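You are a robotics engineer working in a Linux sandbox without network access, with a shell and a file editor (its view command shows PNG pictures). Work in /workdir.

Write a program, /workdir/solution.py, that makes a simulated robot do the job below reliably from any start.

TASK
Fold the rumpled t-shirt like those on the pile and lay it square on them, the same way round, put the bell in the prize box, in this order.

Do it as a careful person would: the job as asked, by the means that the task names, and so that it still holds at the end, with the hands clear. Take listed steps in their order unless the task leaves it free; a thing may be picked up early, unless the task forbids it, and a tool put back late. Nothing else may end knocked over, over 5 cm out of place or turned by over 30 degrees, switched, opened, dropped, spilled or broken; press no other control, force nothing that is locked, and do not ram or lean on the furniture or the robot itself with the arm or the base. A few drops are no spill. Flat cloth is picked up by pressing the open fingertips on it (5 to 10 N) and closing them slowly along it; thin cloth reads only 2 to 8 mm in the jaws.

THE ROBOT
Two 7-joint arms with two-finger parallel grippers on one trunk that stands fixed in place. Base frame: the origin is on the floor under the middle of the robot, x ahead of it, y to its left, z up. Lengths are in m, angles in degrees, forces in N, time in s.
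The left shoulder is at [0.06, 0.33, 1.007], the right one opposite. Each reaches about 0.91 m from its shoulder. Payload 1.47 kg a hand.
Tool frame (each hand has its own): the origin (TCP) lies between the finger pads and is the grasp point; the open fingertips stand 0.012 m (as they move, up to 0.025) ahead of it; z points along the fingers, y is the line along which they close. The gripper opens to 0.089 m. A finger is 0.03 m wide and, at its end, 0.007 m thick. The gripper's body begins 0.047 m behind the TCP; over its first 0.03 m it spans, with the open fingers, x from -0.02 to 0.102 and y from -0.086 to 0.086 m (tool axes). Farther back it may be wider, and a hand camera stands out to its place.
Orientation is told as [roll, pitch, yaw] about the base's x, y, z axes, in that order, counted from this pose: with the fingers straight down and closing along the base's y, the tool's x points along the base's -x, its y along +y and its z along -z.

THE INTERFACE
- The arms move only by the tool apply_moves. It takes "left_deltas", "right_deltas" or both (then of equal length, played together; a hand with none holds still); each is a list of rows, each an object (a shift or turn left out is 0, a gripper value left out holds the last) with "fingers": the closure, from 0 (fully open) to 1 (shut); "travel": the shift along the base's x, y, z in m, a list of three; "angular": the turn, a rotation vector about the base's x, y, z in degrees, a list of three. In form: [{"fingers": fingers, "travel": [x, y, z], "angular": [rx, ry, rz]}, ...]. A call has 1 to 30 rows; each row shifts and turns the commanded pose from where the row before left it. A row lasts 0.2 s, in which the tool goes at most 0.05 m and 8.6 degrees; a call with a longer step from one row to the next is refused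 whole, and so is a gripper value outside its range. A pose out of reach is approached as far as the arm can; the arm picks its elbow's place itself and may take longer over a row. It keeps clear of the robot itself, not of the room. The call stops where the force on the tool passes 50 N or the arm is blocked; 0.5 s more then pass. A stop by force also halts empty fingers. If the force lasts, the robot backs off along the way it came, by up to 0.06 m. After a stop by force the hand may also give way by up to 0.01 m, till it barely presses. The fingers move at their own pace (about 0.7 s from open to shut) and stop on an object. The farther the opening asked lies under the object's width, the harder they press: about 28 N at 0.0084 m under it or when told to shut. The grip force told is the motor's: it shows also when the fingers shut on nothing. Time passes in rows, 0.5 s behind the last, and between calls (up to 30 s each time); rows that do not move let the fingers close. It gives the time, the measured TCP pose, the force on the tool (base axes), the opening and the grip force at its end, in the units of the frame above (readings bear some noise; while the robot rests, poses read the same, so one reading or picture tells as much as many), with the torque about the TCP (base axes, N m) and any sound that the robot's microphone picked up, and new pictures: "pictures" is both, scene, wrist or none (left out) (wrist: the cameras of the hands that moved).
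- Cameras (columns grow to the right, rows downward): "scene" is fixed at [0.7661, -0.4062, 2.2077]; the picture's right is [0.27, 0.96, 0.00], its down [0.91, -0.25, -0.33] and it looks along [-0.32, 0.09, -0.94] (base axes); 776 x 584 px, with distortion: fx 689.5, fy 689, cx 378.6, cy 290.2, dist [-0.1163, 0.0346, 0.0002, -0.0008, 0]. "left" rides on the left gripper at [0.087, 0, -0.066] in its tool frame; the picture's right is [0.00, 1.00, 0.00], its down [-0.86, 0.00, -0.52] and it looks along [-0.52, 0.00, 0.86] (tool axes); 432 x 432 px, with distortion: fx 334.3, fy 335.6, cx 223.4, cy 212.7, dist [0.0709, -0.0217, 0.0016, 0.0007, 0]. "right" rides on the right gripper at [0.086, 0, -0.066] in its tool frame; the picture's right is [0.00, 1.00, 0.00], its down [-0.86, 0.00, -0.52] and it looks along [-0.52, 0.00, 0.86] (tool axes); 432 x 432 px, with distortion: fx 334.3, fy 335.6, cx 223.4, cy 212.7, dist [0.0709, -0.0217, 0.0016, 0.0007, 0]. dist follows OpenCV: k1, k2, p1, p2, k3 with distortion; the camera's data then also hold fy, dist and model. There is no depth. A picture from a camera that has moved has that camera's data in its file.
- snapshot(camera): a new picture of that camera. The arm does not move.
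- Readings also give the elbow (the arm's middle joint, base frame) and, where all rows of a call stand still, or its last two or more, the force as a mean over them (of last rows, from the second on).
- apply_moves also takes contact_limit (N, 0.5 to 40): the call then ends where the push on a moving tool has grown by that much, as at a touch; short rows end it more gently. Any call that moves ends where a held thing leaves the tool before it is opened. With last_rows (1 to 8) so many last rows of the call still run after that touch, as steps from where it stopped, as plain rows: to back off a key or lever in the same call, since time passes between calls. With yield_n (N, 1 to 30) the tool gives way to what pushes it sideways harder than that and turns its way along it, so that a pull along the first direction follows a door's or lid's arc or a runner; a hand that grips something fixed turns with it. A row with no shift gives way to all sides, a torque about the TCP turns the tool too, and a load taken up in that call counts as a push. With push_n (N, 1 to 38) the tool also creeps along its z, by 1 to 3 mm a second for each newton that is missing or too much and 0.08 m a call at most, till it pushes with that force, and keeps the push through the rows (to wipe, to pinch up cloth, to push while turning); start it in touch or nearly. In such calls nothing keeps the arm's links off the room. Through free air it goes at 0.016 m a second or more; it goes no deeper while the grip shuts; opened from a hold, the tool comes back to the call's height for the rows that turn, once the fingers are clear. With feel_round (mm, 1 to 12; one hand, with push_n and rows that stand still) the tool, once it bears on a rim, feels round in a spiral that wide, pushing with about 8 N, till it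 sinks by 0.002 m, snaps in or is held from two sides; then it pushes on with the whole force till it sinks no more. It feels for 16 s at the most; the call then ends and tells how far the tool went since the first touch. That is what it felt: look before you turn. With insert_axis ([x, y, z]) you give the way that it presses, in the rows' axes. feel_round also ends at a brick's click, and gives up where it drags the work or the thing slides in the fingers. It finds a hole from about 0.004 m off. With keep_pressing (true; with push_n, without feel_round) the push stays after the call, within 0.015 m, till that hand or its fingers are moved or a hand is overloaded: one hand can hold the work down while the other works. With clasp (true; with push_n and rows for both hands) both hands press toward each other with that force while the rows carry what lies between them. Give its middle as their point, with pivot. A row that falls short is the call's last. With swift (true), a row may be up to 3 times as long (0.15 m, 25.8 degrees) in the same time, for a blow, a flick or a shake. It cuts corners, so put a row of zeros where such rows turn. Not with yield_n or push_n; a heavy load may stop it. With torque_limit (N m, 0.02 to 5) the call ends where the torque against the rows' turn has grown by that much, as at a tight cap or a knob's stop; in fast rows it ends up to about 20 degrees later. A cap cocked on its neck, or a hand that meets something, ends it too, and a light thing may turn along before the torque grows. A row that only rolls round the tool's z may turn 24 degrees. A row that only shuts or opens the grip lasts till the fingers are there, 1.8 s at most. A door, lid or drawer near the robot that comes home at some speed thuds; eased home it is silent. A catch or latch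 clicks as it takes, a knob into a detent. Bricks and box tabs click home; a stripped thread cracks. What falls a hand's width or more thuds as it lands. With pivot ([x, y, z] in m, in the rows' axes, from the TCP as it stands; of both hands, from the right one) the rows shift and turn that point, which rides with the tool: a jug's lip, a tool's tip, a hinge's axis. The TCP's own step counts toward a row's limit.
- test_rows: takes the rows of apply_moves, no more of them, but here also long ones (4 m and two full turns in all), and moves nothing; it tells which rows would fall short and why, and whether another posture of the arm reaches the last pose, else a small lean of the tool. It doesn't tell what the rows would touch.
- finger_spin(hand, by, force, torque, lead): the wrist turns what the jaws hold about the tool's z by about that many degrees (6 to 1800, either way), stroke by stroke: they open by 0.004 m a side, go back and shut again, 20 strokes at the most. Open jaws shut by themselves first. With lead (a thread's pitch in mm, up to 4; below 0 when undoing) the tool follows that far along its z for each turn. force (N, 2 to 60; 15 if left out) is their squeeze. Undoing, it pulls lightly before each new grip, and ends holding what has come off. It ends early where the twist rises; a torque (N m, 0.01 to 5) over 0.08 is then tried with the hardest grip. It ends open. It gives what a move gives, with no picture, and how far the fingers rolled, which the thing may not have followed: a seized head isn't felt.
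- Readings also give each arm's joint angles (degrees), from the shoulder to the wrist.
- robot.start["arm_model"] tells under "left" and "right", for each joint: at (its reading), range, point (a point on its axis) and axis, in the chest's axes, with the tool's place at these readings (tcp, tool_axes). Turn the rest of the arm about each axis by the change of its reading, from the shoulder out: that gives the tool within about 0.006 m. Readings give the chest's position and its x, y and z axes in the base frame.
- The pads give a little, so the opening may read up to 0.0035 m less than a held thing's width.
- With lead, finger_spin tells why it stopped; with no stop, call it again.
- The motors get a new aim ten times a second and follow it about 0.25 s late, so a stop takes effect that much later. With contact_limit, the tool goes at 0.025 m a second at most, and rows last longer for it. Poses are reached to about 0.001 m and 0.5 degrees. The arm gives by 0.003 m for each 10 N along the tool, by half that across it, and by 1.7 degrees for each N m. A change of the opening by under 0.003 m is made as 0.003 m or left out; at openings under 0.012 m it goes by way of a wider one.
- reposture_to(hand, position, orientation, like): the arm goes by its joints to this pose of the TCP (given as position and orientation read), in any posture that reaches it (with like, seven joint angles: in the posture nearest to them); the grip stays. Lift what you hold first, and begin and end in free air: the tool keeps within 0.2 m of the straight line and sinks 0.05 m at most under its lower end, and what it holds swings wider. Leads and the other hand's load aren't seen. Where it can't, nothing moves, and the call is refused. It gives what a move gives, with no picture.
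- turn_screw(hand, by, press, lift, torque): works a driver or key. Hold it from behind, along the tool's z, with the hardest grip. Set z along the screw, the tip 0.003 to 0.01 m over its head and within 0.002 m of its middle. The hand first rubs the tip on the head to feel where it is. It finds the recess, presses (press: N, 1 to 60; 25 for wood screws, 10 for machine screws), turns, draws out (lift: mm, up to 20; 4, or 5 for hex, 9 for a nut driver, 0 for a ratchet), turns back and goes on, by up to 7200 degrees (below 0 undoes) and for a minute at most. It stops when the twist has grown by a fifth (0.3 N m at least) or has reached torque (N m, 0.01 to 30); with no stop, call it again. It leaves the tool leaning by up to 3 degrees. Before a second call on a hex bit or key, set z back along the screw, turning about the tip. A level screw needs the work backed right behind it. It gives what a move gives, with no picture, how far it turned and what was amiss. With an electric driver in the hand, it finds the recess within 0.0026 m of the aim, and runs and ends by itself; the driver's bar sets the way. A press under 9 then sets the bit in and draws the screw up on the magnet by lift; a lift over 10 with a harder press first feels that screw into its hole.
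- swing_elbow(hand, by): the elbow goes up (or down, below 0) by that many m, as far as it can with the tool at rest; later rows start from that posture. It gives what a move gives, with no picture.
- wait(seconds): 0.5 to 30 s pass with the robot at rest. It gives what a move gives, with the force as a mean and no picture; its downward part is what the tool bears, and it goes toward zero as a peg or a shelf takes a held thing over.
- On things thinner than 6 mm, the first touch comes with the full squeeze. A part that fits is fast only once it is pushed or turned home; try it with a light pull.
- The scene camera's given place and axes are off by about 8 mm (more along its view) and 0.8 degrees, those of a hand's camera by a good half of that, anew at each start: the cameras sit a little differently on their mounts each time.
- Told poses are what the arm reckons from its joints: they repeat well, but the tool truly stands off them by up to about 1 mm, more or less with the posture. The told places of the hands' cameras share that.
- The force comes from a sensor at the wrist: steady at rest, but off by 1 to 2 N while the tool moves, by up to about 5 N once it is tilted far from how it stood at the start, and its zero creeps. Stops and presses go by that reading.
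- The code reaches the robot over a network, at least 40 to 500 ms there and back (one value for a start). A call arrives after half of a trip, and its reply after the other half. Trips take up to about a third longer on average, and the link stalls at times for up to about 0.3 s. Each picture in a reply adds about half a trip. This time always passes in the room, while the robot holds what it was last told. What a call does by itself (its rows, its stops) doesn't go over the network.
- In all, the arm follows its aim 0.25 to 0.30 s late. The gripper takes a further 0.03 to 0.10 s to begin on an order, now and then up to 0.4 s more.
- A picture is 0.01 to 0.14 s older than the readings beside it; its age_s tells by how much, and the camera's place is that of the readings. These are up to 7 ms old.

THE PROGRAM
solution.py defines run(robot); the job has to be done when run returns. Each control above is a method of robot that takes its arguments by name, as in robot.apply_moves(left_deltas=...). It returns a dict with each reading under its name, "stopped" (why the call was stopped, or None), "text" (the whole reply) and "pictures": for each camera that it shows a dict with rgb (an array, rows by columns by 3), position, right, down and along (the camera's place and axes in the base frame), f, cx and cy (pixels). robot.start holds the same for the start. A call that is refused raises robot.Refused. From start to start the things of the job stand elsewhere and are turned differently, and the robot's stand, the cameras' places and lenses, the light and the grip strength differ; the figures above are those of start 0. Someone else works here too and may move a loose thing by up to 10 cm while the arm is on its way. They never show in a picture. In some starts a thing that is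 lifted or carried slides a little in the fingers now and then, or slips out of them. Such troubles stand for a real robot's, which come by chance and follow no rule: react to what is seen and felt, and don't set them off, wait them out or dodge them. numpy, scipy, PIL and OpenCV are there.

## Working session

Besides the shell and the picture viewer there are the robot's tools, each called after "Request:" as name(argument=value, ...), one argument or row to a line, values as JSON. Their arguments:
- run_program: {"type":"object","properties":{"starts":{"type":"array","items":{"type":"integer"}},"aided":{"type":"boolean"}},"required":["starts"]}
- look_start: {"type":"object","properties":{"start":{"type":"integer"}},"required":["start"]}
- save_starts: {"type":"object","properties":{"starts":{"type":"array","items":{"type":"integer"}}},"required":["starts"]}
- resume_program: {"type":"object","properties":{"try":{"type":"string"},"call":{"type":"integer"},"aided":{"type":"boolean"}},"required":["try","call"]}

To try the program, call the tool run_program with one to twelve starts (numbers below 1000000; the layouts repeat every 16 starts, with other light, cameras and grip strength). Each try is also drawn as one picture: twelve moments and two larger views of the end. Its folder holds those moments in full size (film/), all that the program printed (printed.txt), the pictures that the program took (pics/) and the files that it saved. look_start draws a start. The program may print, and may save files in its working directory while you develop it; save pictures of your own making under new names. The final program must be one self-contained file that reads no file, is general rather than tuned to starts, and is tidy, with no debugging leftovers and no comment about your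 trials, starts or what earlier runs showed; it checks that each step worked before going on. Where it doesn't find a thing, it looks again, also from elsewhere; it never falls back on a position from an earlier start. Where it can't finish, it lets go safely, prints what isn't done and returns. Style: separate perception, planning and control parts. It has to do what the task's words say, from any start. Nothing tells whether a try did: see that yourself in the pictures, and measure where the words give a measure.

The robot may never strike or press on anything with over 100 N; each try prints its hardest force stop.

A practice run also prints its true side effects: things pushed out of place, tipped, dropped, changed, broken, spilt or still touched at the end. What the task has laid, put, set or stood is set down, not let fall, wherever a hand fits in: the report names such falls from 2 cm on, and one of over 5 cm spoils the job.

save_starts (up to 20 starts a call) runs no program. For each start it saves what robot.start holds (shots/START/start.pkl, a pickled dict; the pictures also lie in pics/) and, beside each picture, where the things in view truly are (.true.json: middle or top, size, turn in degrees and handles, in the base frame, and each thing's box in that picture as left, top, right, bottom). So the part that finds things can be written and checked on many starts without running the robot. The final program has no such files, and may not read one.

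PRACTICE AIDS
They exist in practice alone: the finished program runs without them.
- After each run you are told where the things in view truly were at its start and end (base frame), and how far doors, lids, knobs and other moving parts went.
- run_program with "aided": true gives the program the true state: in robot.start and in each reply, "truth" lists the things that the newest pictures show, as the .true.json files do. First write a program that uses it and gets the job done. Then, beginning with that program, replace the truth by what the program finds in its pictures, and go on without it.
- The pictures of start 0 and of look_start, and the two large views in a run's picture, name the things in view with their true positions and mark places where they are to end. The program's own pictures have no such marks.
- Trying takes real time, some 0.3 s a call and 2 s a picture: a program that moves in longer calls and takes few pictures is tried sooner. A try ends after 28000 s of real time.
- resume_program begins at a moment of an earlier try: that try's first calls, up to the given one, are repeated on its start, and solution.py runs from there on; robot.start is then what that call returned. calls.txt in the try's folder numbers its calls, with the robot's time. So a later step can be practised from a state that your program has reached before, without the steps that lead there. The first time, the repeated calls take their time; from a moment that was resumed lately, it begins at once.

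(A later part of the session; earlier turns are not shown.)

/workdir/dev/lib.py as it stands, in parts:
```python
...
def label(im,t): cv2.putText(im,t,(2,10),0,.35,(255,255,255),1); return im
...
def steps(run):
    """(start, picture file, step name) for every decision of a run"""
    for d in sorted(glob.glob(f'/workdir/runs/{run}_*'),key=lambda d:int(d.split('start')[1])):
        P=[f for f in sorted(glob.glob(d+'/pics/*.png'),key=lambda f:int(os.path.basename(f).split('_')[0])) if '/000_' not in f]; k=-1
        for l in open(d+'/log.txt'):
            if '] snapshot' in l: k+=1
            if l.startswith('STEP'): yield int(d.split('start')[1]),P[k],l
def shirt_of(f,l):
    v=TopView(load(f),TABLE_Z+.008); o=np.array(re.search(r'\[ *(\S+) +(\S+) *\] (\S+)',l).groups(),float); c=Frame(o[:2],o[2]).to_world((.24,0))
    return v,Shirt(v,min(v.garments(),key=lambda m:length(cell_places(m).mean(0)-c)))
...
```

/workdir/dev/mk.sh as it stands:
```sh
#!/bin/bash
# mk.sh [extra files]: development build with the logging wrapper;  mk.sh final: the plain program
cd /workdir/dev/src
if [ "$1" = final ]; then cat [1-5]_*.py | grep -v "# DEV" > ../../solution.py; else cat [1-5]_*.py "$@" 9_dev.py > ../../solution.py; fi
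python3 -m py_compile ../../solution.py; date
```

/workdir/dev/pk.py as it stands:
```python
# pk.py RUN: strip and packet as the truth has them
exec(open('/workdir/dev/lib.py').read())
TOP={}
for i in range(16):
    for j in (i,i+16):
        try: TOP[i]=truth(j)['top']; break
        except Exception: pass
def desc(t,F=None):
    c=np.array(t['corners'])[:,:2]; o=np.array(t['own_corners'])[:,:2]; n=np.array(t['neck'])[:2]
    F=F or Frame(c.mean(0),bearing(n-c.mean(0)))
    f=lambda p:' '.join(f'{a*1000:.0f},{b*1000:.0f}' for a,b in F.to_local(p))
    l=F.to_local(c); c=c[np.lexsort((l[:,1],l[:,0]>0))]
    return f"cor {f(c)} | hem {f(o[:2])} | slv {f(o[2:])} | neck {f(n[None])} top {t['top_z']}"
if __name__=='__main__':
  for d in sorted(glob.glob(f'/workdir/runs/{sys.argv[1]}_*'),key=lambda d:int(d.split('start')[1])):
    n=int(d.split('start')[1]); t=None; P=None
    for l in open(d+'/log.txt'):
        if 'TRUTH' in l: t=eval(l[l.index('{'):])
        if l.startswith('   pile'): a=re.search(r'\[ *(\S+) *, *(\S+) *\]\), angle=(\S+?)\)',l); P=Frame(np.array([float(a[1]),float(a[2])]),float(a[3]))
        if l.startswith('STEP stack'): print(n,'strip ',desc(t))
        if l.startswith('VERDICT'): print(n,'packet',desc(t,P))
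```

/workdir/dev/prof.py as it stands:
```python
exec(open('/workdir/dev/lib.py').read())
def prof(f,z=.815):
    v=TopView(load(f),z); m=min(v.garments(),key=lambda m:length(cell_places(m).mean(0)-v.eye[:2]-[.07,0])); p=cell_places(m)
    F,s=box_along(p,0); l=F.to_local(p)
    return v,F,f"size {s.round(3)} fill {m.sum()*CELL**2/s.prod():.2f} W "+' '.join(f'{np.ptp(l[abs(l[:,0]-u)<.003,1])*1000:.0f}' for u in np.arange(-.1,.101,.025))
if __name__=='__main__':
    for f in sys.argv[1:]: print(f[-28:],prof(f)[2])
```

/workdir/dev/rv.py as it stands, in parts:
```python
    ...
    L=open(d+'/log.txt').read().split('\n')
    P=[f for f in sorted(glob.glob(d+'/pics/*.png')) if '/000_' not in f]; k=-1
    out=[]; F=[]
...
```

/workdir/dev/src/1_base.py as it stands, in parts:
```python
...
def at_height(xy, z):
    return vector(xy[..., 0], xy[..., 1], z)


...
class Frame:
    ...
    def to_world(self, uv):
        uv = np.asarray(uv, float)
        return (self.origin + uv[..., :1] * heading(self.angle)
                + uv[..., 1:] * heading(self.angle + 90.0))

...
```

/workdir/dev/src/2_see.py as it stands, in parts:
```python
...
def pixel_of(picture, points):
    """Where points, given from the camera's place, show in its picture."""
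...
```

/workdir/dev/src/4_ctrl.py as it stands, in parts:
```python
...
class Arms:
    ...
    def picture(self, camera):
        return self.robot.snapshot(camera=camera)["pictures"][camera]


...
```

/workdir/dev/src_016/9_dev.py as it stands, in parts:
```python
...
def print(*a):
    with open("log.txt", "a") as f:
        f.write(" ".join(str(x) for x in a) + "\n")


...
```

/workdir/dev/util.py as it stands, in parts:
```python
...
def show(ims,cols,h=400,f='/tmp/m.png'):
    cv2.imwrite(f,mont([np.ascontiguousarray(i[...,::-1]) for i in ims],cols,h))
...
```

```bash
cd /workdir/dev; timeout 400 python3 fake.py 2>&1 | cut -c1-200 | tail -30; ./mk.sh
```

```text
STEP by the sleeves match 0.734 (1,) True True [0.737 0.35 ] -89 [0.508 0.497 0.395]
   hold by the sleeves 0.26 {'left': [[0.83, 0.34, 0.74, 48.79, 20.0, 0.0], [0.22, 0.3, 1.13, 90.0, 20.0, 0.0], [0.66, 0.3, 0.75, 90.0, 20.0, 0.0]], 'right': [[0.51, -0.02, 0.74, 48.79, 0.0, 0.0], [0.
STEP by two ends match 0.898 () False True [ 0.614 -0.172] 96 [0.51  0.434 0.398]
   hold by two ends 0.2 {'left': [[0.39, 0.21, 0.74, -42.47, 0.0, 0.0], [0.28, 0.28, 1.13, -90.0, 0.0, 0.0], [0.72, 0.28, 0.75, -90.0, 0.0, 0.0]], 'right': [[0.77, -0.14, 0.74, -42.47, 12.0, 0.0], [0.
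STEP first side match 0.883 () True True [ 0.415 -0.172] 80 [0.519 0.497 0.39 ]
   first side {1: (np.float64(60.0), [0.4, 0.3, 0.0, 0.0]), -1: (np.float64(30.0), [0.1, 0.2, 0.0, 0.0])}
   hold first side 0.27 {'left': [[0.57, 0.24, 0.74, 82.28, 0.0, 0.0], [0.6, 0.42, 1.1, 30.0, -0.0, 0.0], [0.79, 0.1, 0.75, 30.0, 8.49, -9.41]], 'right': [[0.52, -0.13, 0.74, 82.28, 0.0, 0.0], [0.22, 
STEP second side match 0.911 (-1,) True True [ 0.582 -0.165] 90 [0.47  0.326 0.519]
   hold second side 0.0 {'left': [[0.5, 0.29, 0.74, -93.23, 0.0, 0.0], [0.65, 0.28, 0.9, -93.23, -0.0, -0.0], [0.52, 0.28, 0.75, -93.23, -0.0, -0.0]], 'right': [[0.47, -0.16, 0.74, 86.77, 0.0, 0.0], [
   strip [[-3.0, -2.0, -1.0, -0.0, 2.0, 7.0, 10.0], [2.0, 2.0, 1.0, 1.0, 2.0, 4.0, 7.0]] -0.001 0.506
STEP stack match 0.907 (1, -1) True True [ 0.574 -0.168] 89 [0.515 0.501 0.208]
   pile Pile(frame=Frame(origin=array([ 0.556, -0.406]), angle=2.815556764602661), size=array([0.236, 0.211]), board=Frame(origin=array([ 0.563, -0.403]), angle=2.815556764602661), board_size=array([0
   pile Pile(frame=Frame(origin=array([ 0.556, -0.404]), angle=2.862405300140381), size=array([0.236, 0.211]), board=Frame(origin=array([ 0.563, -0.404]), angle=2.862405300140381), board_size=array([0
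Trying again: the pile's board did not slide as far as it was pushed.
   strip [[-3.0, -2.0, -2.0, 1.0, 3.0, 6.0, 11.0], [1.0, 0.0, 1.0, 2.0, 3.0, 5.0, 8.0]] -0.003 0.504
STEP stack match 0.907 (1, -1) True True [ 0.575 -0.168] 89 [0.512 0.499 0.208]
   pile Pile(frame=Frame(origin=array([ 0.556, -0.406]), angle=2.815556764602661), size=array([0.236, 0.211]), board=Frame(origin=array([ 0.563, -0.403]), angle=2.815556764602661), board_size=array([0
   pile Pile(frame=Frame(origin=array([ 0.556, -0.404]), angle=2.910837411880493), size=array([0.236, 0.211]), board=Frame(origin=array([ 0.563, -0.404]), angle=2.910837411880493), board_size=array([0
Trying again: the pile's board did not slide as far as it was pushed.
   strip [[-3.0, -2.0, -2.0, 1.0, 3.0, 6.0, 11.0], [1.0, 0.0, 1.0, 2.0, 3.0, 5.0, 8.0]] -0.003 0.504
STEP stack match 0.907 (1, -1) True True [ 0.575 -0.168] 89 [0.512 0.499 0.208]
   pile Pile(frame=Frame(origin=array([ 0.556, -0.406]), angle=2.815556764602661), size=array([0.236, 0.211]), board=Frame(origin=array([ 0.563, -0.403]), angle=2.815556764602661), board_size=array([0
   pile Pile(frame=Frame(origin=array([ 0.556, -0.404]), angle=2.862405300140381), size=array([0.236, 0.211]), board=Frame(origin=array([ 0.563, -0.404]), angle=2.862405300140381), board_size=array([0
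Trying again: the pile's board did not slide as far as it was pushed.
Not done: the t-shirt does not lie folded on the pile.
   bell [ 0.25  -0.3    0.744  3.72   0.     0.   ]
   bell [ 0.25  -0.301  0.744  3.614  0.     0.   ]
Trying again: the bell is not between the fingers.
Not done: the bell is not in the prize box.
sim time 292.19999999999976
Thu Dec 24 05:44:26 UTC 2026
```

Request:
run_program(
  starts=[32,34,35,36,37,39,40,42,44,45,46,47],
  aided=true,
)

```text
start 32: the program ran to its end; ended at 497 s after 192 calls; force stops 0; side effects: none; picture: runs/022_start32/film.png
truly, at the start (base frame, m): yellow t-shirt middle [0.58, 0.052, 0.775], its own corners (two of the hem, then the upper outer ends) [[0.515, 0.042, 0.741], [0.576, 0.076, 0.741], [0.682, 0.017, 0.741], [0.594, 0.009, 0.741]], the middle of its top edge [0.59, 0.027, 0.816], 17% lying open; bell middle [0.301, -0.515, 0.754], turned 15.0 degrees; club box top [0.304, -0.769, 0.761], turned -92.0 degrees; prize box middle [0.304, -0.769, 0.774], turned -92.0 degrees; red reflector middle [0.312, -0.815, 0.772], turned -6.0 degrees; prize board middle [0.305, -0.706, 0.748], turned -92.0 degrees
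truly, at the end (base frame, m): yellow t-shirt middle [0.546, -0.729, 0.813], its own corners (two of the hem, then the upper outer ends) [[0.675, -0.669, 0.805], [0.662, -0.784, 0.805], [0.602, -0.753, 0.814], [0.58, -0.708, 0.828]], the middle of its top edge [0.662, -0.745, 0.805], 27% lying open; bell middle [0.309, -0.759, 0.775], turned -53.0 degrees; club box top [0.304, -0.769, 0.761], turned -92.0 degrees; prize box middle [0.304, -0.769, 0.774], turned -92.0 degrees; red reflector middle [0.312, -0.815, 0.772], turned -6.0 degrees; prize board middle [0.305, -0.706, 0.748], turned -92.0 degrees
truly, parts that move: light switch rocker turns from -7 (shut) to 7 (open) degrees: 7 at the start, 7 to 7 on the way, 7 at the end

start 34: the program ran to its end; ended at 728 s after 252 calls; force stops 0; side effects: none; picture: runs/022_start34/film.png
truly, at the start (base frame, m): yellow t-shirt middle [0.654, 0.045, 0.775], its own corners (two of the hem, then the upper outer ends) [[0.594, 0.019, 0.741], [0.644, 0.068, 0.741], [0.762, 0.039, 0.741], [0.68, 0.008, 0.741]], the middle of its top edge [0.671, 0.024, 0.816], 17% lying open; bell middle [0.298, -0.479, 0.759], turned 146.0 degrees; club box top [0.368, -0.7, 0.761], turned -87.0 degrees; prize box middle [0.368, -0.7, 0.774], turned -87.0 degrees
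truly, at the end (base frame, m): yellow t-shirt middle [0.58, 0.029, 0.745], its own corners (two of the hem, then the upper outer ends) [[0.348, 0.169, 0.743], [0.303, -0.015, 0.752], [0.626, -0.229, 0.742], [0.688, -0.012, 0.741]], the middle of its top edge [0.8, -0.004, 0.742], 75% lying open; bell middle [0.367, -0.678, 0.777], turned 120.0 degrees; club box top [0.368, -0.7, 0.761], turned -87.0 degrees; prize box middle [0.368, -0.7, 0.774], turned -87.0 degrees; red reflector middle [0.38, -0.745, 0.772], turned -1.0 degrees; prize board middle [0.365, -0.637, 0.748], turned -87.0 degrees

start 35: the program ran to its end; ended at 691 s after 269 calls; force stops 1, the hardest at 50 N; side effects: none; picture: runs/022_start35/film.png
truly, at the start (base frame, m): yellow t-shirt middle [0.567, 0.306, 0.775], its own corners (two of the hem, then the upper outer ends) [[0.521, 0.259, 0.741], [0.549, 0.323, 0.741], [0.669, 0.341, 0.741], [0.604, 0.281, 0.741]], the middle of its top edge [0.59, 0.292, 0.816], 17% lying open; bell middle [0.231, -0.294, 0.756], turned 121.0 degrees; club box top [0.323, -0.421, 0.761], turned -89.0 degrees; prize board middle [0.322, -0.358, 0.748], turned -89.0 degrees; folded yellow t-shirt middle [0.542, -0.405, 0.788], turned -86.0 degrees; folded yellow t-shirt middle [0.554, -0.398, 0.767], turned -89.0 degrees; prize box middle [0.323, -0.421, 0.774], turned -89.0 degrees; t-shirt board middle [0.548, -0.402, 0.748], turned -87.0 degrees; red reflector middle [0.334, -0.466, 0.772], turned -3.0 degrees
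truly, at the end (base frame, m): yellow t-shirt middle [0.538, -0.409, 0.812], its own corners (two of the hem, then the upper outer ends) [[0.645, -0.342, 0.807], [0.657, -0.472, 0.801], [0.577, -0.388, 0.823], [0.608, -0.369, 0.807]], the middle of its top edge [0.657, -0.422, 0.8], 28% lying open; bell middle [0.327, -0.406, 0.777], turned 43.0 degrees; club box top [0.323, -0.421, 0.761], turned -89.0 degrees; red reflector middle [0.334, -0.466, 0.772], turned -3.0 degrees; prize box middle [0.323, -0.421, 0.774], turned -89.0 degrees

start 36: the program ran to its end; ended at 738 s after 250 calls; force stops 0; side effects: none; picture: runs/022_start36/film.png
truly, at the start (base frame, m): yellow t-shirt middle [0.6, 0.616, 0.775], its own corners (two of the hem, then the upper outer ends) [[0.546, 0.579, 0.741], [0.586, 0.636, 0.741], [0.707, 0.629, 0.741], [0.632, 0.583, 0.741]], the middle of its top edge [0.62, 0.598, 0.816], 17% lying open; bell middle [0.282, 0.034, 0.773], turned -123.0 degrees; club box top [0.316, -0.122, 0.761], turned -93.0 degrees; folded yellow t-shirt middle [0.548, -0.114, 0.788], turned -83.0 degrees; folded yellow t-shirt middle [0.56, -0.104, 0.767], turned -85.0 degrees; t-shirt board middle [0.554, -0.111, 0.748], turned -84.0 degrees; prize board middle [0.319, -0.059, 0.748], turned -93.0 degrees; prize box middle [0.316, -0.122, 0.774], turned -93.0 degrees; red reflector middle [0.323, -0.167, 0.772], turned -7.0 degrees
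truly, at the end (base frame, m): yellow t-shirt middle [0.396, 0.289, 0.749], its own corners (two of the hem, then the upper outer ends) [[0.43, 0.482, 0.741], [0.239, 0.417, 0.742], [0.461, 0.19, 0.741], [0.442, 0.194, 0.748]], the middle of its top edge [0.463, 0.084, 0.742], 47% lying open; bell middle [0.309, -0.105, 0.777], turned -97.0 degrees; club box top [0.309, -0.126, 0.761], turned -89.0 degrees
truly, parts that move: light switch rocker turns from -7 (shut) to 7 (open) degrees: 7 at the start, 7 to 7 on the way, 7 at the end

start 37: the program ran to its end; ended at 422 s after 179 calls; force stops 0; side effects: none; picture: runs/022_start37/film.png
truly, at the start (base frame, m): yellow t-shirt middle [0.674, 0.185, 0.775], its own corners (two of the hem, then the upper outer ends) [[0.615, 0.156, 0.741], [0.663, 0.207, 0.741], [0.781, 0.183, 0.741], [0.701, 0.149, 0.741]], the middle of its top edge [0.691, 0.164, 0.816], 17% lying open; bell middle [0.275, -0.418, 0.773], turned -135.0 degrees; club box top [0.317, -0.58, 0.761], turned -86.0 degrees; folded yellow t-shirt middle [0.54, -0.492, 0.788], turned -85.0 degrees; folded yellow t-shirt middle [0.553, -0.483, 0.767], turned -87.0 degrees; prize board middle [0.312, -0.517, 0.748], turned -86.0 degrees; t-shirt board middle [0.545, -0.489, 0.748], turned -86.0 degrees; prize box middle [0.317, -0.58, 0.774], turned -86.0 degrees; red reflector middle [0.33, -0.624, 0.772], turned 0.0 degrees
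truly, at the end (base frame, m): yellow t-shirt middle [0.539, -0.489, 0.812], its own corners (two of the hem, then the upper outer ends) [[0.656, -0.386, 0.813], [0.657, -0.553, 0.813], [0.588, -0.457, 0.809], [0.572, -0.491, 0.808]], the middle of its top edge [0.654, -0.494, 0.806], 27% lying open; bell middle [0.315, -0.569, 0.777], turned -140.0 degrees; club box top [0.317, -0.58, 0.761], turned -86.0 degrees; red reflector middle [0.33, -0.624, 0.772], turned 0.0 degrees; prize box middle [0.317, -0.58, 0.774], turned -86.0 degrees; prize board middle [0.312, -0.517, 0.748], turned -86.0 degrees
truly, parts that move: light switch rocker turns from -7 (shut) to 7 (open) degrees: 7 at the start, 7 to 7 on the way, 7 at the end

start 39: the program ran to its end; ended at 787 s after 296 calls; force stops 1, the hardest at 50 N; side effects: none; picture: runs/022_start39/film.png
truly, at the start (base frame, m): yellow t-shirt middle [0.786, 0.292, 0.775], its own corners (two of the hem, then the upper outer ends) [[0.731, 0.256, 0.741], [0.772, 0.313, 0.741], [0.893, 0.304, 0.741], [0.817, 0.259, 0.741]], the middle of its top edge [0.806, 0.274, 0.816], 17% lying open; bell middle [0.457, -0.254, 0.773], turned 55.0 degrees; club box top [0.414, -0.434, 0.761], turned -94.0 degrees; prize board middle [0.419, -0.371, 0.748], turned -94.0 degrees; prize box middle [0.414, -0.434, 0.774], turned -94.0 degrees; red reflector middle [0.42, -0.48, 0.772], turned -8.0 degrees; folded yellow t-shirt middle [0.65, -0.422, 0.788], turned -89.0 degrees
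truly, at the end (base frame, m): yellow t-shirt middle [0.62, 0.026, 0.745], its own corners (two of the hem, then the upper outer ends) [[0.372, 0.192, 0.743], [0.407, -0.151, 0.749], [0.72, -0.229, 0.749], [0.719, 0.299, 0.75]], the middle of its top edge [0.64, 0.028, 0.747], 72% lying open; bell middle [0.419, -0.419, 0.775], turned -57.0 degrees; club box top [0.413, -0.438, 0.761], turned -95.0 degrees; red reflector middle [0.419, -0.484, 0.772], turned -9.0 degrees

start 40: the program ran to its end; ended at 397 s after 168 calls; force stops 0; side effects: none; picture: runs/022_start40/film.png
truly, at the start (base frame, m): yellow t-shirt middle [0.674, 0.108, 0.775], its own corners (two of the hem, then the upper outer ends) [[0.623, 0.067, 0.741], [0.659, 0.127, 0.741], [0.78, 0.129, 0.741], [0.709, 0.078, 0.741]], the middle of its top edge [0.696, 0.091, 0.816], 17% lying open; bell middle [0.317, -0.41, 0.773], turned -111.0 degrees; club box top [0.364, -0.582, 0.761], turned -88.0 degrees; prize board middle [0.362, -0.519, 0.748], turned -88.0 degrees
truly, at the end (base frame, m): yellow t-shirt middle [0.594, -0.552, 0.81], its own corners (two of the hem, then the upper outer ends) [[0.718, -0.477, 0.803], [0.714, -0.628, 0.807], [0.634, -0.575, 0.803], [0.637, -0.561, 0.811]], the middle of its top edge [0.706, -0.567, 0.806], 29% lying open; bell middle [0.365, -0.585, 0.777], turned -153.0 degrees; club box top [0.369, -0.591, 0.761], turned -90.0 degrees; red reflector middle [0.379, -0.636, 0.772], turned -3.0 degrees; prize box middle [0.369, -0.591, 0.774], turned -90.0 degrees; prize board middle [0.369, -0.528, 0.748], turned -90.0 degrees

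start 42: the program ran to its end; ended at 356 s after 149 calls; force stops 0; side effects: none; picture: runs/022_start42/film.png
truly, at the start (base frame, m): yellow t-shirt middle [0.659, 0.442, 0.775], its own corners (two of the hem, then the upper outer ends) [[0.601, 0.411, 0.741], [0.647, 0.464, 0.741], [0.767, 0.442, 0.741], [0.687, 0.406, 0.741]], the middle of its top edge [0.677, 0.421, 0.816], 17% lying open; bell middle [0.383, -0.195, 0.773], turned 33.0 degrees; club box top [0.418, -0.337, 0.761], turned -93.0 degrees; prize board middle [0.422, -0.274, 0.748], turned -93.0 degrees; prize box middle [0.418, -0.337, 0.774], turned -93.0 degrees; red reflector middle [0.425, -0.382, 0.772], turned -7.0 degrees
truly, at the end (base frame, m): yellow t-shirt middle [0.63, -0.305, 0.811], its own corners (two of the hem, then the upper outer ends) [[0.76, -0.245, 0.814], [0.758, -0.394, 0.812], [0.686, -0.274, 0.804], [0.66, -0.342, 0.807]], the middle of its top edge [0.745, -0.282, 0.806], 27% lying open; bell middle [0.415, -0.305, 0.777], turned 96.0 degrees; club box top [0.418, -0.336, 0.761], turned -94.0 degrees

start 44: the program ran to its end; ended at 479 s after 191 calls; force stops 0; side effects: none; picture: runs/022_start44/film.png
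truly, at the start (base frame, m): yellow t-shirt middle [0.642, 0.441, 0.775], its own corners (two of the hem, then the upper outer ends) [[0.577, 0.432, 0.741], [0.638, 0.465, 0.741], [0.744, 0.406, 0.741], [0.656, 0.398, 0.741]], the middle of its top edge [0.652, 0.416, 0.816], 17% lying open; bell middle [0.404, -0.119, 0.773], turned -33.0 degrees; club box top [0.36, -0.301, 0.761], turned -95.0 degrees; folded yellow t-shirt middle [0.596, -0.251, 0.788], turned -89.0 degrees; prize board middle [0.366, -0.238, 0.748], turned -95.0 degrees; folded yellow t-shirt middle [0.604, -0.247, 0.767], turned -92.0 degrees; t-shirt board middle [0.601, -0.248, 0.748], turned -90.0 degrees; prize box middle [0.36, -0.301, 0.774], turned -95.0 degrees
truly, at the end (base frame, m): yellow t-shirt middle [0.593, -0.254, 0.812], its own corners (two of the hem, then the upper outer ends) [[0.709, -0.201, 0.805], [0.707, -0.295, 0.807], [0.632, -0.255, 0.815], [0.646, -0.244, 0.819]], the middle of its top edge [0.711, -0.269, 0.802], 27% lying open; bell middle [0.377, -0.277, 0.777], turned 40.0 degrees; club box top [0.361, -0.301, 0.761], turned -95.0 degrees

start 45: the program ran to its end; ended at 367 s after 150 calls; force stops 0; side effects: none; picture: runs/022_start45/film.png
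truly, at the start (base frame, m): yellow t-shirt middle [0.661, 0.381, 0.775], its own corners (two of the hem, then the upper outer ends) [[0.599, 0.362, 0.741], [0.654, 0.405, 0.741], [0.767, 0.362, 0.741], [0.682, 0.341, 0.741]], the middle of its top edge [0.675, 0.357, 0.816], 17% lying open; bell middle [0.332, -0.312, 0.764], turned -58.0 degrees; club box top [0.425, -0.456, 0.761], turned -87.0 degrees; prize board middle [0.421, -0.394, 0.748], turned -87.0 degrees; prize box middle [0.425, -0.456, 0.774], turned -87.0 degrees; folded yellow t-shirt middle [0.641, -0.412, 0.788], turned -85.0 degrees; red reflector middle [0.437, -0.501, 0.772], turned -1.0 degrees; folded yellow t-shirt middle [0.653, -0.404, 0.767], turned -88.0 degrees; t-shirt board middle [0.646, -0.409, 0.748], turned -86.0 degrees
truly, at the end (base frame, m): yellow t-shirt middle [0.631, -0.398, 0.814], its own corners (two of the hem, then the upper outer ends) [[0.738, -0.318, 0.819], [0.733, -0.5, 0.803], [0.663, -0.417, 0.804], [0.64, -0.393, 0.827]], the middle of its top edge [0.745, -0.384, 0.805], 26% lying open; bell middle [0.421, -0.45, 0.777], turned -140.0 degrees; club box top [0.425, -0.456, 0.761], turned -87.0 degrees; red reflector middle [0.437, -0.501, 0.772], turned -1.0 degrees

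start 46: the program ran to its end; ended at 665 s after 238 calls; force stops 2, the hardest at 50 N; side effects: none; picture: runs/022_start46/film.png
truly, at the start (base frame, m): yellow t-shirt middle [0.774, 0.467, 0.775], its own corners (two of the hem, then the upper outer ends) [[0.709, 0.467, 0.741], [0.775, 0.492, 0.741], [0.87, 0.418, 0.741], [0.783, 0.423, 0.741]], the middle of its top edge [0.781, 0.441, 0.816], 17% lying open; bell middle [0.328, -0.229, 0.759], turned -107.0 degrees; club box top [0.43, -0.376, 0.761], turned -85.0 degrees; prize board middle [0.425, -0.314, 0.748], turned -85.0 degrees; folded yellow t-shirt middle [0.646, -0.326, 0.788], turned -85.0 degrees; prize box middle [0.43, -0.376, 0.774], turned -85.0 degrees; folded yellow t-shirt middle [0.658, -0.318, 0.767], turned -88.0 degrees; t-shirt board middle [0.651, -0.323, 0.748], turned -87.0 degrees; red reflector middle [0.444, -0.42, 0.772], turned 1.0 degrees
truly, at the end (base frame, m): yellow t-shirt middle [0.506, 0.168, 0.749], its own corners (two of the hem, then the upper outer ends) [[0.455, 0.42, 0.742], [0.386, 0.395, 0.742], [0.552, 0.059, 0.75], [0.603, 0.082, 0.741]], the middle of its top edge [0.575, -0.044, 0.745], 50% lying open; bell middle [0.428, -0.361, 0.777], turned 165.0 degrees; club box top [0.431, -0.38, 0.761], turned -86.0 degrees

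start 47: the program ran to its end; ended at 603 s after 227 calls; force stops 2, the hardest at 50 N; side effects: none; picture: runs/022_start47/film.png
truly, at the start (base frame, m): yellow t-shirt middle [0.676, 0.444, 0.775], its own corners (two of the hem, then the upper outer ends) [[0.618, 0.414, 0.741], [0.665, 0.466, 0.741], [0.784, 0.446, 0.741], [0.704, 0.409, 0.741]], the middle of its top edge [0.694, 0.424, 0.816], 17% lying open; bell middle [0.389, -0.053, 0.754], turned 176.0 degrees; club box top [0.366, -0.305, 0.761], turned -94.0 degrees; folded yellow t-shirt middle [0.598, -0.248, 0.788], turned -88.0 degrees; prize board middle [0.37, -0.242, 0.748], turned -94.0 degrees; folded yellow t-shirt middle [0.607, -0.243, 0.767], turned -91.0 degrees; t-shirt board middle [0.604, -0.246, 0.748], turned -89.0 degrees; prize box middle [0.366, -0.305, 0.774], turned -94.0 degrees; red reflector middle [0.373, -0.35, 0.772], turned -8.0 degrees
truly, at the end (base frame, m): yellow t-shirt middle [0.585, -0.254, 0.811], its own corners (two of the hem, then the upper outer ends) [[0.708, -0.202, 0.81], [0.715, -0.33, 0.814], [0.633, -0.224, 0.813], [0.618, -0.276, 0.807]], the middle of its top edge [0.7, -0.251, 0.812], 26% lying open; bell middle [0.383, -0.054, 0.754], turned 166.0 degrees; club box top [0.366, -0.305, 0.761], turned -94.0 degrees
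truly, parts that move: light switch rocker turns from -7 (shut) to 7 (open) degrees: 7 at the start, 7 to 7 on the way, 7 at the end
```

```bash
cd /workdir/dev; sed -i "s#P=\[f for f in sorted(glob.glob(d+'/pics/\*.png')) if#P=[f for f in sorted(glob.glob(d+'/pics/*.png'),key=lambda f:int(os.path.basename(f).split('_')[0])) if#" rv.py; python3 rv.py 022 170 1
```

```text
32 (L0) boe:.31 bte:.64 bth:.71 bth:.94 bte:.91 bts:.74 bth:.77 fs:.91 ss:.95 s:.92 <beyond [[0.003, 0.002], [0.007, 0.002]] ink 1342 [-0.004 -0.013]> <END real 2350> sim 497
34 (L2) boe:.31 bte:.64 bts:.77 bth:.73 bth:.93 fs:.88 ss:.92 boe:.91 bte:.62 bts:.74 bte:.78 bts:.75 bth:.77 bth:.90 bth:.89 <the right hand fell short of its aim.> fs:.91 <Not done: the t-shirt does not lie folded on the pile.> <END real 3130> sim 728
35 (L3) boe:.33 bte:.70 bts:.76 bth:.75 bth:.93 fs:.90 ss:.88 boe:.84 bte:.67 bts:.78 bte:.77 <a move was stopped (stopped in row 14 (right hand): the force on the tool passed its limit> bts:.77 bth:.78 fs:.92 ss:.9 s:.90 <beyond [[0.007, 0.012], [0.004, 0.001]] ink 1275 [-0.002 -0.007]> <END real 3013> sim 691
36 (L4) boe:.31 bte:.70 bts:.77 bth:.72 bth:.91 <a move was stopped (stopped in row 17 (left hand): the arm was blocked (arm near the other> bth:.82 fs:.87 ss:.88 boe:.86 bte:.71 bts:.77 bte:.78 bth:.75 bth:.87 <the right hand fell short of its aim.> fs:.88 ss:.87 <Not done: the t-shirt does not lie folded on the pile.> <END real 3310> sim 738
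37 (L5) boe:.31 bte:.71 bts:.76 bth:.72 bth:.95 fs:.9 ss:.95 s:.91 <beyond [[0.006, 0.006], [0.008, 0.003]] ink 995 [ 0.005 -0.028]> <the bell is not between the fingers.> <END real 1901> sim 422
39 (L7) boe:.31 bte:.59 boe:.75 bte:.81 bts:.79 bth:.88 bth:.85 <the left hand fell short of its aim.> bth:.83 bte:.79 boe:.72 bte:.74 <a move was stopped (stopped in row 4 (right hand): the force on the tool passed its limit > boe:.74 bte:.71 boe:.74 bte:.69 bts:.77 <Not done: the t-shirt does not lie folded on the pile.> <the bell is not where it was.> <Not done: the bell is not in the prize box.> <END real 3087> sim 787
40 (L8) boe:.32 bte:.62 bts:.76 bth:.75 fs:.93 ss:.93 s:.93 <beyond [[0.002, 0.024], [0.004, 0.008]] ink 1310 [-0.004 -0.008]> <a move was stopped (stopped in row 3 (right hand): the held thing left the tool; the comma> <END real 1760> sim 396
42 (L10) boe:.30 bte:.66 bts:.77 bth:.76 fs:.93 ss:.93 s:.93 <beyond [[0.007, 0.003], [0.003, 0.005]] ink 992 [ 0.001 -0.009]> <END real 1834> sim 356
44 (L12) boe:.31 bte:.69 bts:.77 bth:.74 <the left hand holds no cloth.> boe:.76 bte:.63 bts:.77 bth:.75 fs:.92 ss:.96 s:.93 <The left arm keeps its posture: a move was refused (it found no way there; nothing moved).> <beyond [[0.004, 0.006], [0.008, -0.002]] ink 1320 [ 0.003 -0.01 ]> <END real 2418> sim 479
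45 (L13) boe:.31 bte:.65 bth:.72 bth:.91 fs:.87 ss:.94 s:.93 <beyond [[0.009, -0.002], [-0.0, 0.004]] ink 1268 [-0.013  0.002]> <END real 1710> sim 366
46 (L14) boe:.31 bte:.68 bts:.76 bth:.78 fs:.92 ss:.89 boe:.89 <a move was stopped (stopped in row 2 (left hand): the force on the tool passed its limit a> bte:.50 <a move was stopped (stopped in row 4 (right hand): the force on the tool passed its limit > boe:.49 bte:.65 bts:.74 bte:.76 bts:.76 bth:.78 fs:.93 ss:.91 <Not done: the t-shirt does not lie folded on the pile.> <END real 2845> sim 665
47 (L15) boe:.32 bte:.75 bts:.76 <a move was stopped (stopped in row 4 (right hand): the force on the tool passed its limit > bte:.76 bts:.77 bte:.77 bts:.77 bth:.76 fs:.92 ss:.92 s:.92 <beyond [[0.015, -0.001], [0.003, 0.001]] ink 1255 [-0.023 -0.001]> <a move was stopped (stopped in row 4 (right hand): the held thing left the tool; the comma> <the bell is not where it was.> <Not done: the bell is not in the prize box.> <END real 2494> sim 602
```

View /tmp/m.png

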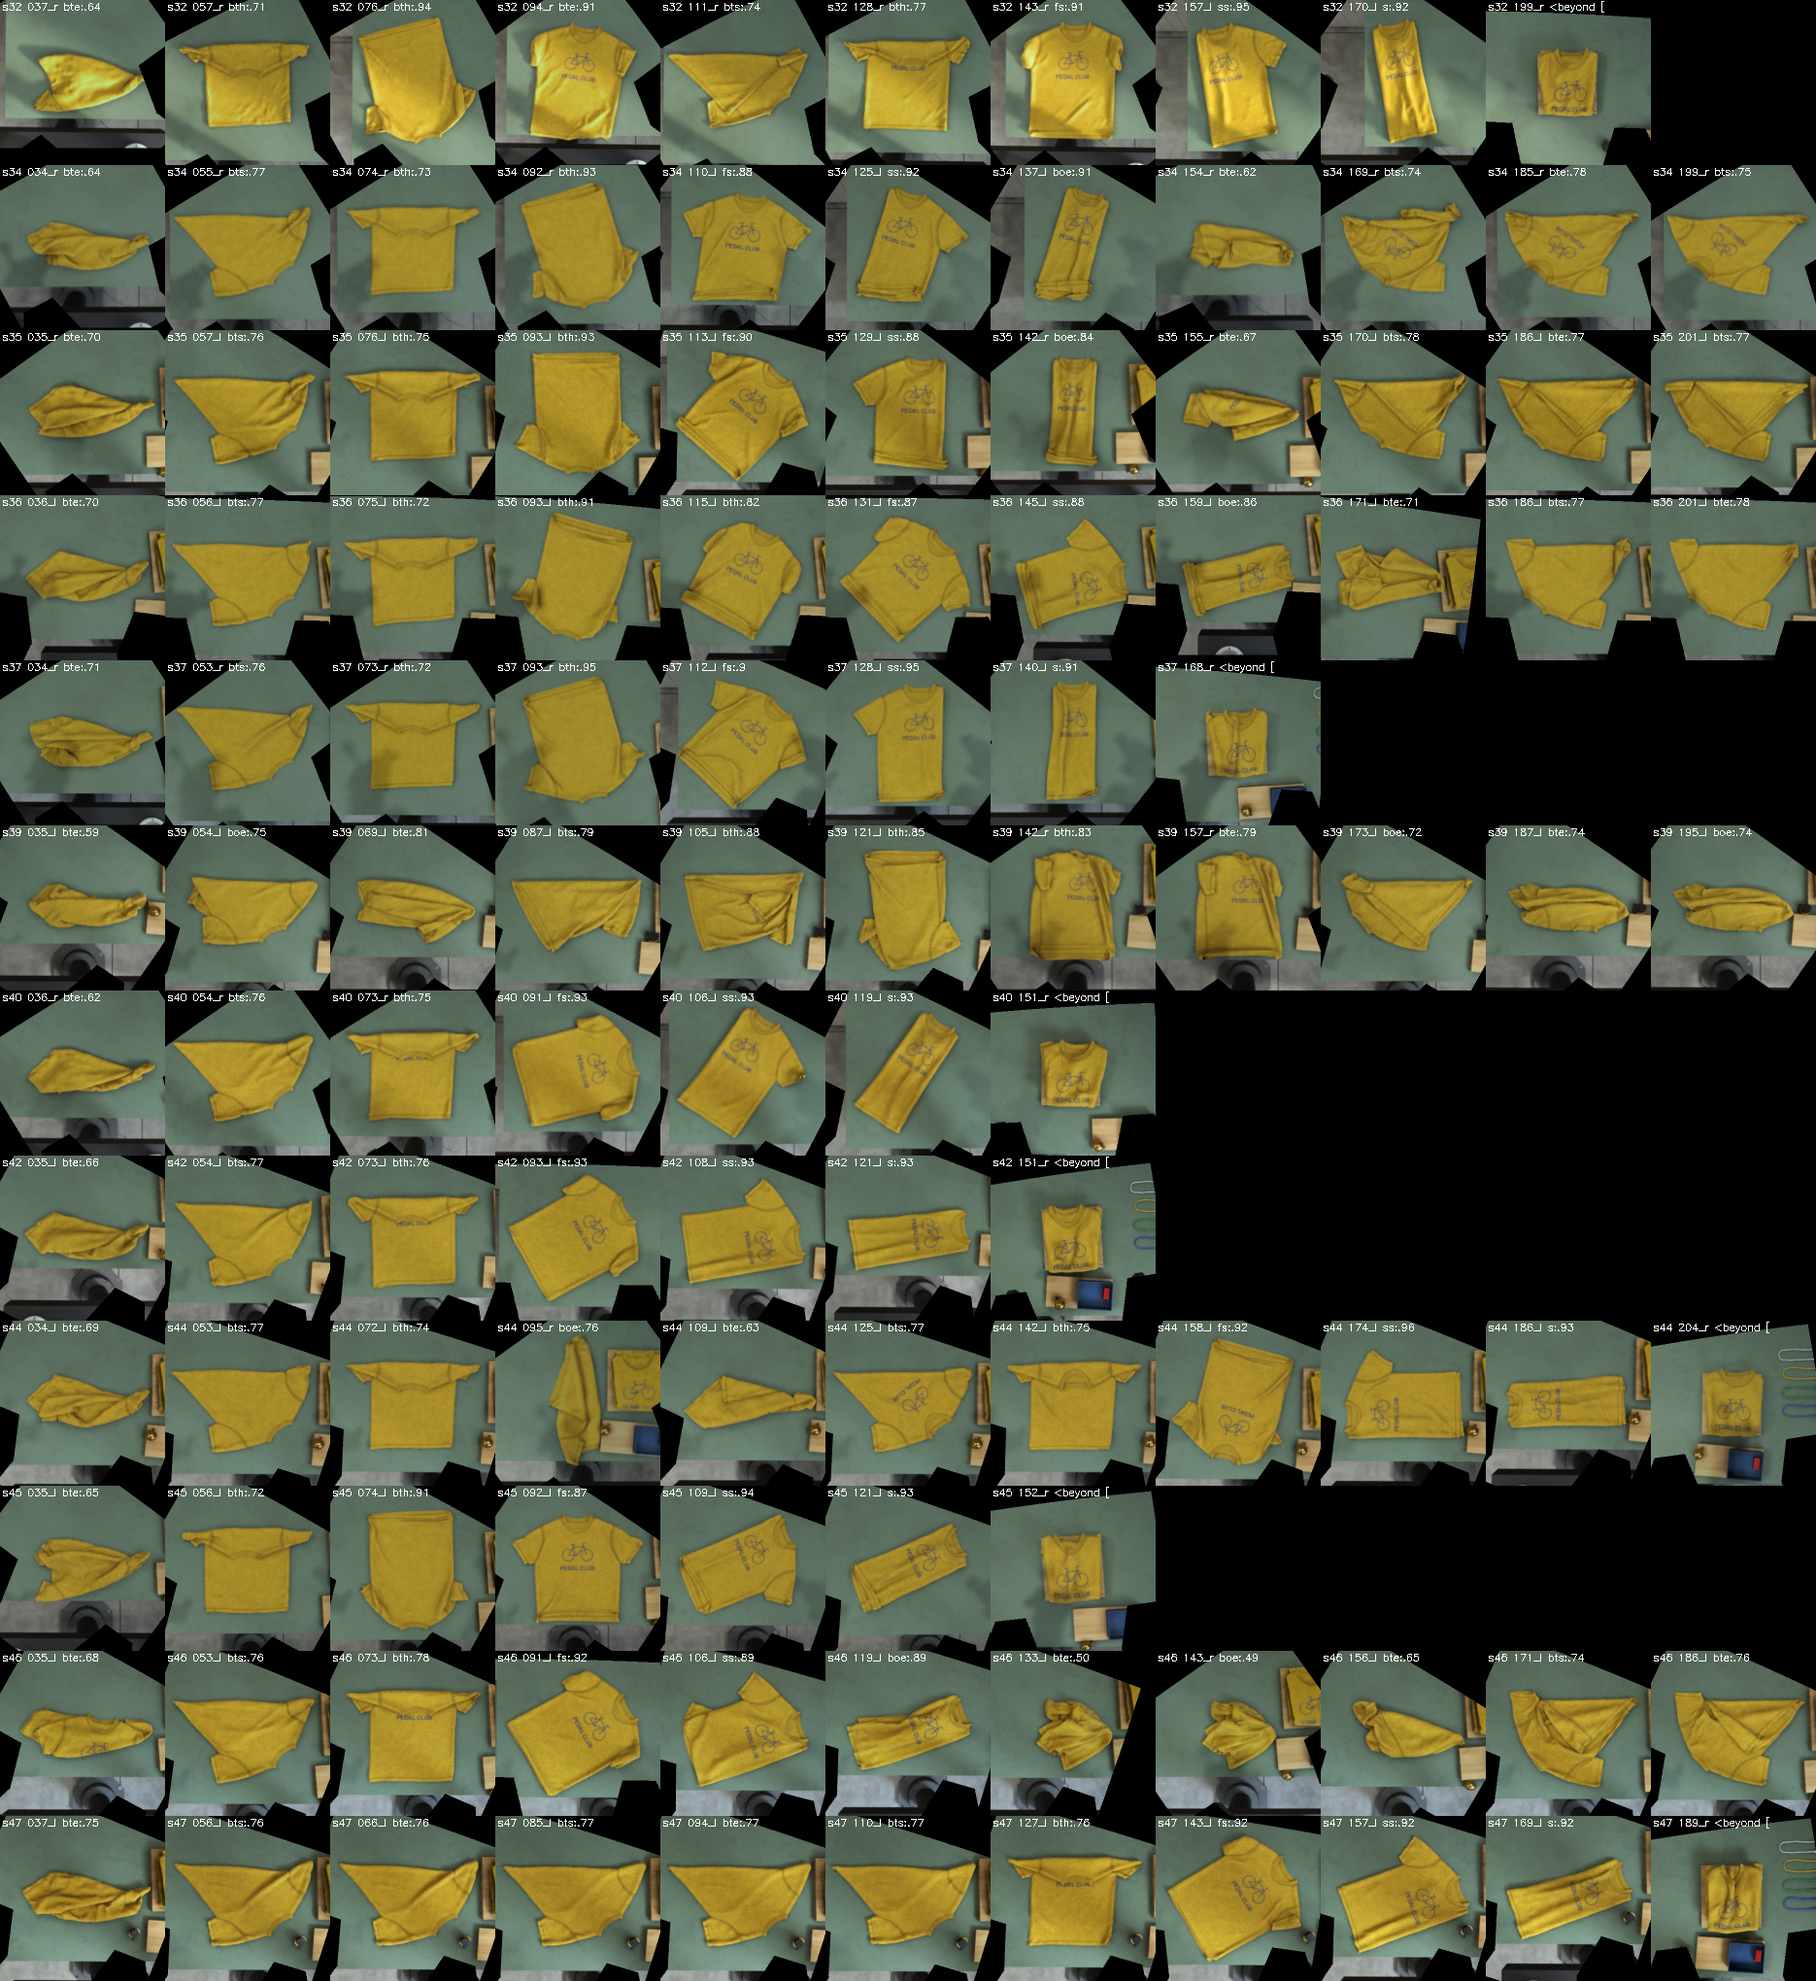

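```bash
cd /workdir/dev; cat > pv.py <<'EOF'
# pv.py RUN: strip and packet pictures
exec(open('/workdir/dev/prof.py').read().split('if __name')[0])
ims=[]
for d in sorted(glob.glob(f'/workdir/runs/{sys.argv[1]}_*'),key=lambda d:int(d.split('start')[1])):
    P=[f for f in sorted(glob.glob(d+'/pics/*.png'),key=lambda f:int(os.path.basename(f).split('_')[0])) if '/000_' not in f]; k=-1; n=d.split('start')[1]
    for l in open(d+'/log.txt'):
        if '] snapshot' in l: k+=1
        if l.startswith('STEP stack'): st=(P[k],l)
        if l.startswith('VERDICT'):
            v,F,t=prof(P[k]); print(n,t)
            def cut(v,F,a,b,w):
                uv=np.stack(np.meshgrid(np.arange(b,a,-.001),np.arange(w,-w,-.001),indexing='ij'),-1)
                px_=pixel_of(v.picture,at_height(F.to_world(uv),v.z)-v.eye); return cv2.remap(v.picture['rgb'],px_,None,cv2.INTER_CUBIC)
            sv,S=shirt_of(*st)
            ims.append(label(np.hstack([cv2.resize(cut(sv,S.frame,-.03,.51,.135),(150,300),interpolation=cv2.INTER_AREA),cut(v,F,-.15,.15,.15)[:300]]),n))
show(ims,4,300)
EOF
python3 pv.py 022; python3 pk.py 022 | uniq; grep -h "hold stack" ../runs/022_*/log.txt | sed 's/, /,/g' | cut -c1-270
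```

```text
32 size [0.244 0.214] fill 0.88 W 178 184 188 194 200 208 212 212 204
35 size [0.246 0.22 ] fill 0.86 W 172 180 186 194 198 208 212 218 216
37 size [0.246 0.221] fill 0.85 W 177 185 193 199 201 209 215 219 219
40 size [0.241 0.241] fill 0.84 W 180 188 196 204 216 226 232 238 226
42 size [0.245 0.218] fill 0.85 W 182 184 190 196 200 203 209 213 216
44 size [0.243 0.213] fill 0.89 W 180 190 194 198 200 202 206 212 200
45 size [0.248 0.217] fill 0.88 W 186 188 192 200 204 204 206 216 208
47 size [0.255 0.213] fill 0.90 W 190 190 194 202 204 204 202 208 210
32 strip  cor -232,-100 -239,98 236,-82 235,84 | hem -240,36 -230,-40 | slv 136,-63 123,12 | neck 240,0 top 0.772
32 packet cor -111,-92 -113,78 107,-105 119,102 | hem 125,60 115,-55 | slv 54,-26 31,19 | neck 114,-16 top 0.838
35 strip  cor -241,-92 -226,103 229,-88 239,77 | hem -228,49 -235,-38 | slv 116,7 156,71 | neck 239,0 top 0.776
35 packet cor -117,-87 -112,80 116,-101 100,108 | hem 108,57 114,-74 | slv 38,15 70,32 | neck 116,-24 top 0.836
37 strip  cor -220,-95 -240,107 233,-92 226,80 | hem -228,59 -203,-76 | slv 140,59 124,3 | neck 236,0 top 0.774
37 packet cor -114,-94 -113,78 101,-111 117,111 | hem 118,94 111,-73 | slv 46,26 30,-7 | neck 110,-14 top 0.841
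40 strip  cor -227,-111 -234,108 233,-86 228,89 | hem -237,45 -233,-59 | slv 129,-16 123,-10 | neck 238,0 top 0.768
40 packet cor -118,-85 -108,92 109,-120 111,118 | hem 121,69 116,-81 | slv 37,-28 40,-14 | neck 109,-21 top 0.834
42 strip  cor -240,-93 -232,113 231,-92 241,72 | hem -244,55 -236,-41 | slv 129,66 131,-5 | neck 238,0 top 0.766
42 packet cor -117,-80 -112,93 106,-117 117,96 | hem 127,55 116,-93 | slv 51,30 21,-36 | neck 110,20 top 0.835
44 strip  cor -229,-95 -235,101 227,-93 237,87 | hem -224,47 -231,-54 | slv 138,-37 147,-14 | neck 240,0 top 0.769
44 packet cor -115,-88 -107,89 97,-116 114,97 | hem 112,49 110,-45 | slv 35,-5 49,6 | neck 114,-19 top 0.835
45 strip  cor -247,-86 -205,108 217,-99 235,78 | hem -162,77 -219,-81 | slv 121,-31 109,10 | neck 230,-0 top 0.774
45 packet cor -120,-88 -113,94 112,-94 93,99 | hem 102,75 83,-105 | slv 19,-18 -1,9 | neck 104,10 top 0.847
47 strip  cor -245,-88 -230,123 225,-92 250,58 | hem -245,61 -240,-34 | slv 119,58 129,6 | neck 233,0 top 0.773
47 packet cor -117,-87 -116,95 117,-105 106,105 | hem 114,54 121,-74 | slv 39,32 24,-20 | neck 106,5 top 0.838
   hold stack 1.05 {'left': [[0.49,0.1,0.74,-80.18,36.0,0.0],[0.59,-0.31,0.98,-90.0,43.0,45.0],[0.45,-0.31,0.82,-90.0,43.0,40.0]],'right': [[0.5,0.03,0.74,-80.18,-12.0,0.0],[0.59,-0.4,0.98,-90.0,-19.0,45.0],[0.45,-0.4,0.82,-90.0,-19.0,40.0]]}
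   hold stack 1.47 {'left': [[0.48,-0.01,0.74,-90.54,36.0,0.0],[0.58,-0.33,0.98,-87.31,43.0,45.0],[0.43,-0.33,0.82,-87.31,43.0,40.0]],'right': [[0.48,-0.08,0.74,-90.54,-12.0,0.0],[0.58,-0.41,0.98,-87.31,-19.0,45.0],[0.43,-0.42,0.82,-87.31,-19.0,40.0]]}
   hold stack 1.24 {'left': [[0.48,-0.0,0.74,-91.57,36.0,0.0],[0.58,-0.33,0.98,-87.4,43.0,45.0],[0.43,-0.34,0.82,-87.4,43.0,40.0]],'right': [[0.48,-0.07,0.74,-91.57,-12.0,0.0],[0.58,-0.42,0.98,-87.4,-19.0,45.0],[0.44,-0.42,0.82,-87.4,-19.0,40.0]]}
   hold stack 1.59 {'left': [[0.61,0.14,0.74,-124.05,36.0,0.0],[0.64,-0.25,0.98,-90.0,43.0,45.0],[0.49,-0.25,0.82,-90.0,43.0,40.0]],'right': [[0.57,0.08,0.74,55.95,36.0,0.0],[0.64,-0.35,0.98,90.0,43.0,-45.0],[0.49,-0.35,0.82,90.0,43.0,-40.0]]}
   hold stack 2.7 {'left': [[0.52,0.15,0.74,7.69,-12.0,0.0],[0.67,-0.2,0.98,92.86,-19.0,-45.0],[0.53,-0.21,0.82,92.86,-19.0,-40.0]],'right': [[0.44,0.14,0.74,7.69,36.0,0.0],[0.68,-0.3,0.98,92.86,43.0,-45.0],[0.53,-0.3,0.82,92.86,43.0,-40.0]]}
   hold stack 0.67 {'left': [[0.42,0.15,0.74,3.12,36.0,0.0],[0.63,-0.21,0.98,-90.0,43.0,45.0],[0.49,-0.21,0.82,-90.0,43.0,40.0]],'right': [[0.5,0.16,0.74,3.12,-12.0,0.0],[0.63,-0.29,0.98,-90.0,-19.0,45.0],[0.49,-0.29,0.82,-90.0,-19.0,40.0]]}
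   hold stack 1.72 {'left': [[0.63,0.19,0.74,24.75,-12.0,0.0],[0.68,-0.21,0.98,93.75,-19.0,-45.0],[0.53,-0.22,0.82,93.75,-19.0,-40.0]],'right': [[0.56,0.15,0.74,24.75,36.0,0.0],[0.69,-0.3,0.98,93.75,43.0,-45.0],[0.53,-0.31,0.82,93.75,43.0,-40.0]]}
   hold stack 1.72 {'left': [[0.5,0.19,0.74,18.54,-12.0,0.0],[0.64,-0.21,0.98,90.0,-19.0,-45.0],[0.48,-0.21,0.82,90.0,-19.0,-40.0]],'right': [[0.42,0.16,0.74,18.54,36.0,0.0],[0.64,-0.3,0.98,90.0,43.0,-45.0],[0.48,-0.3,0.82,90.0,43.0,-40.0]]}
```

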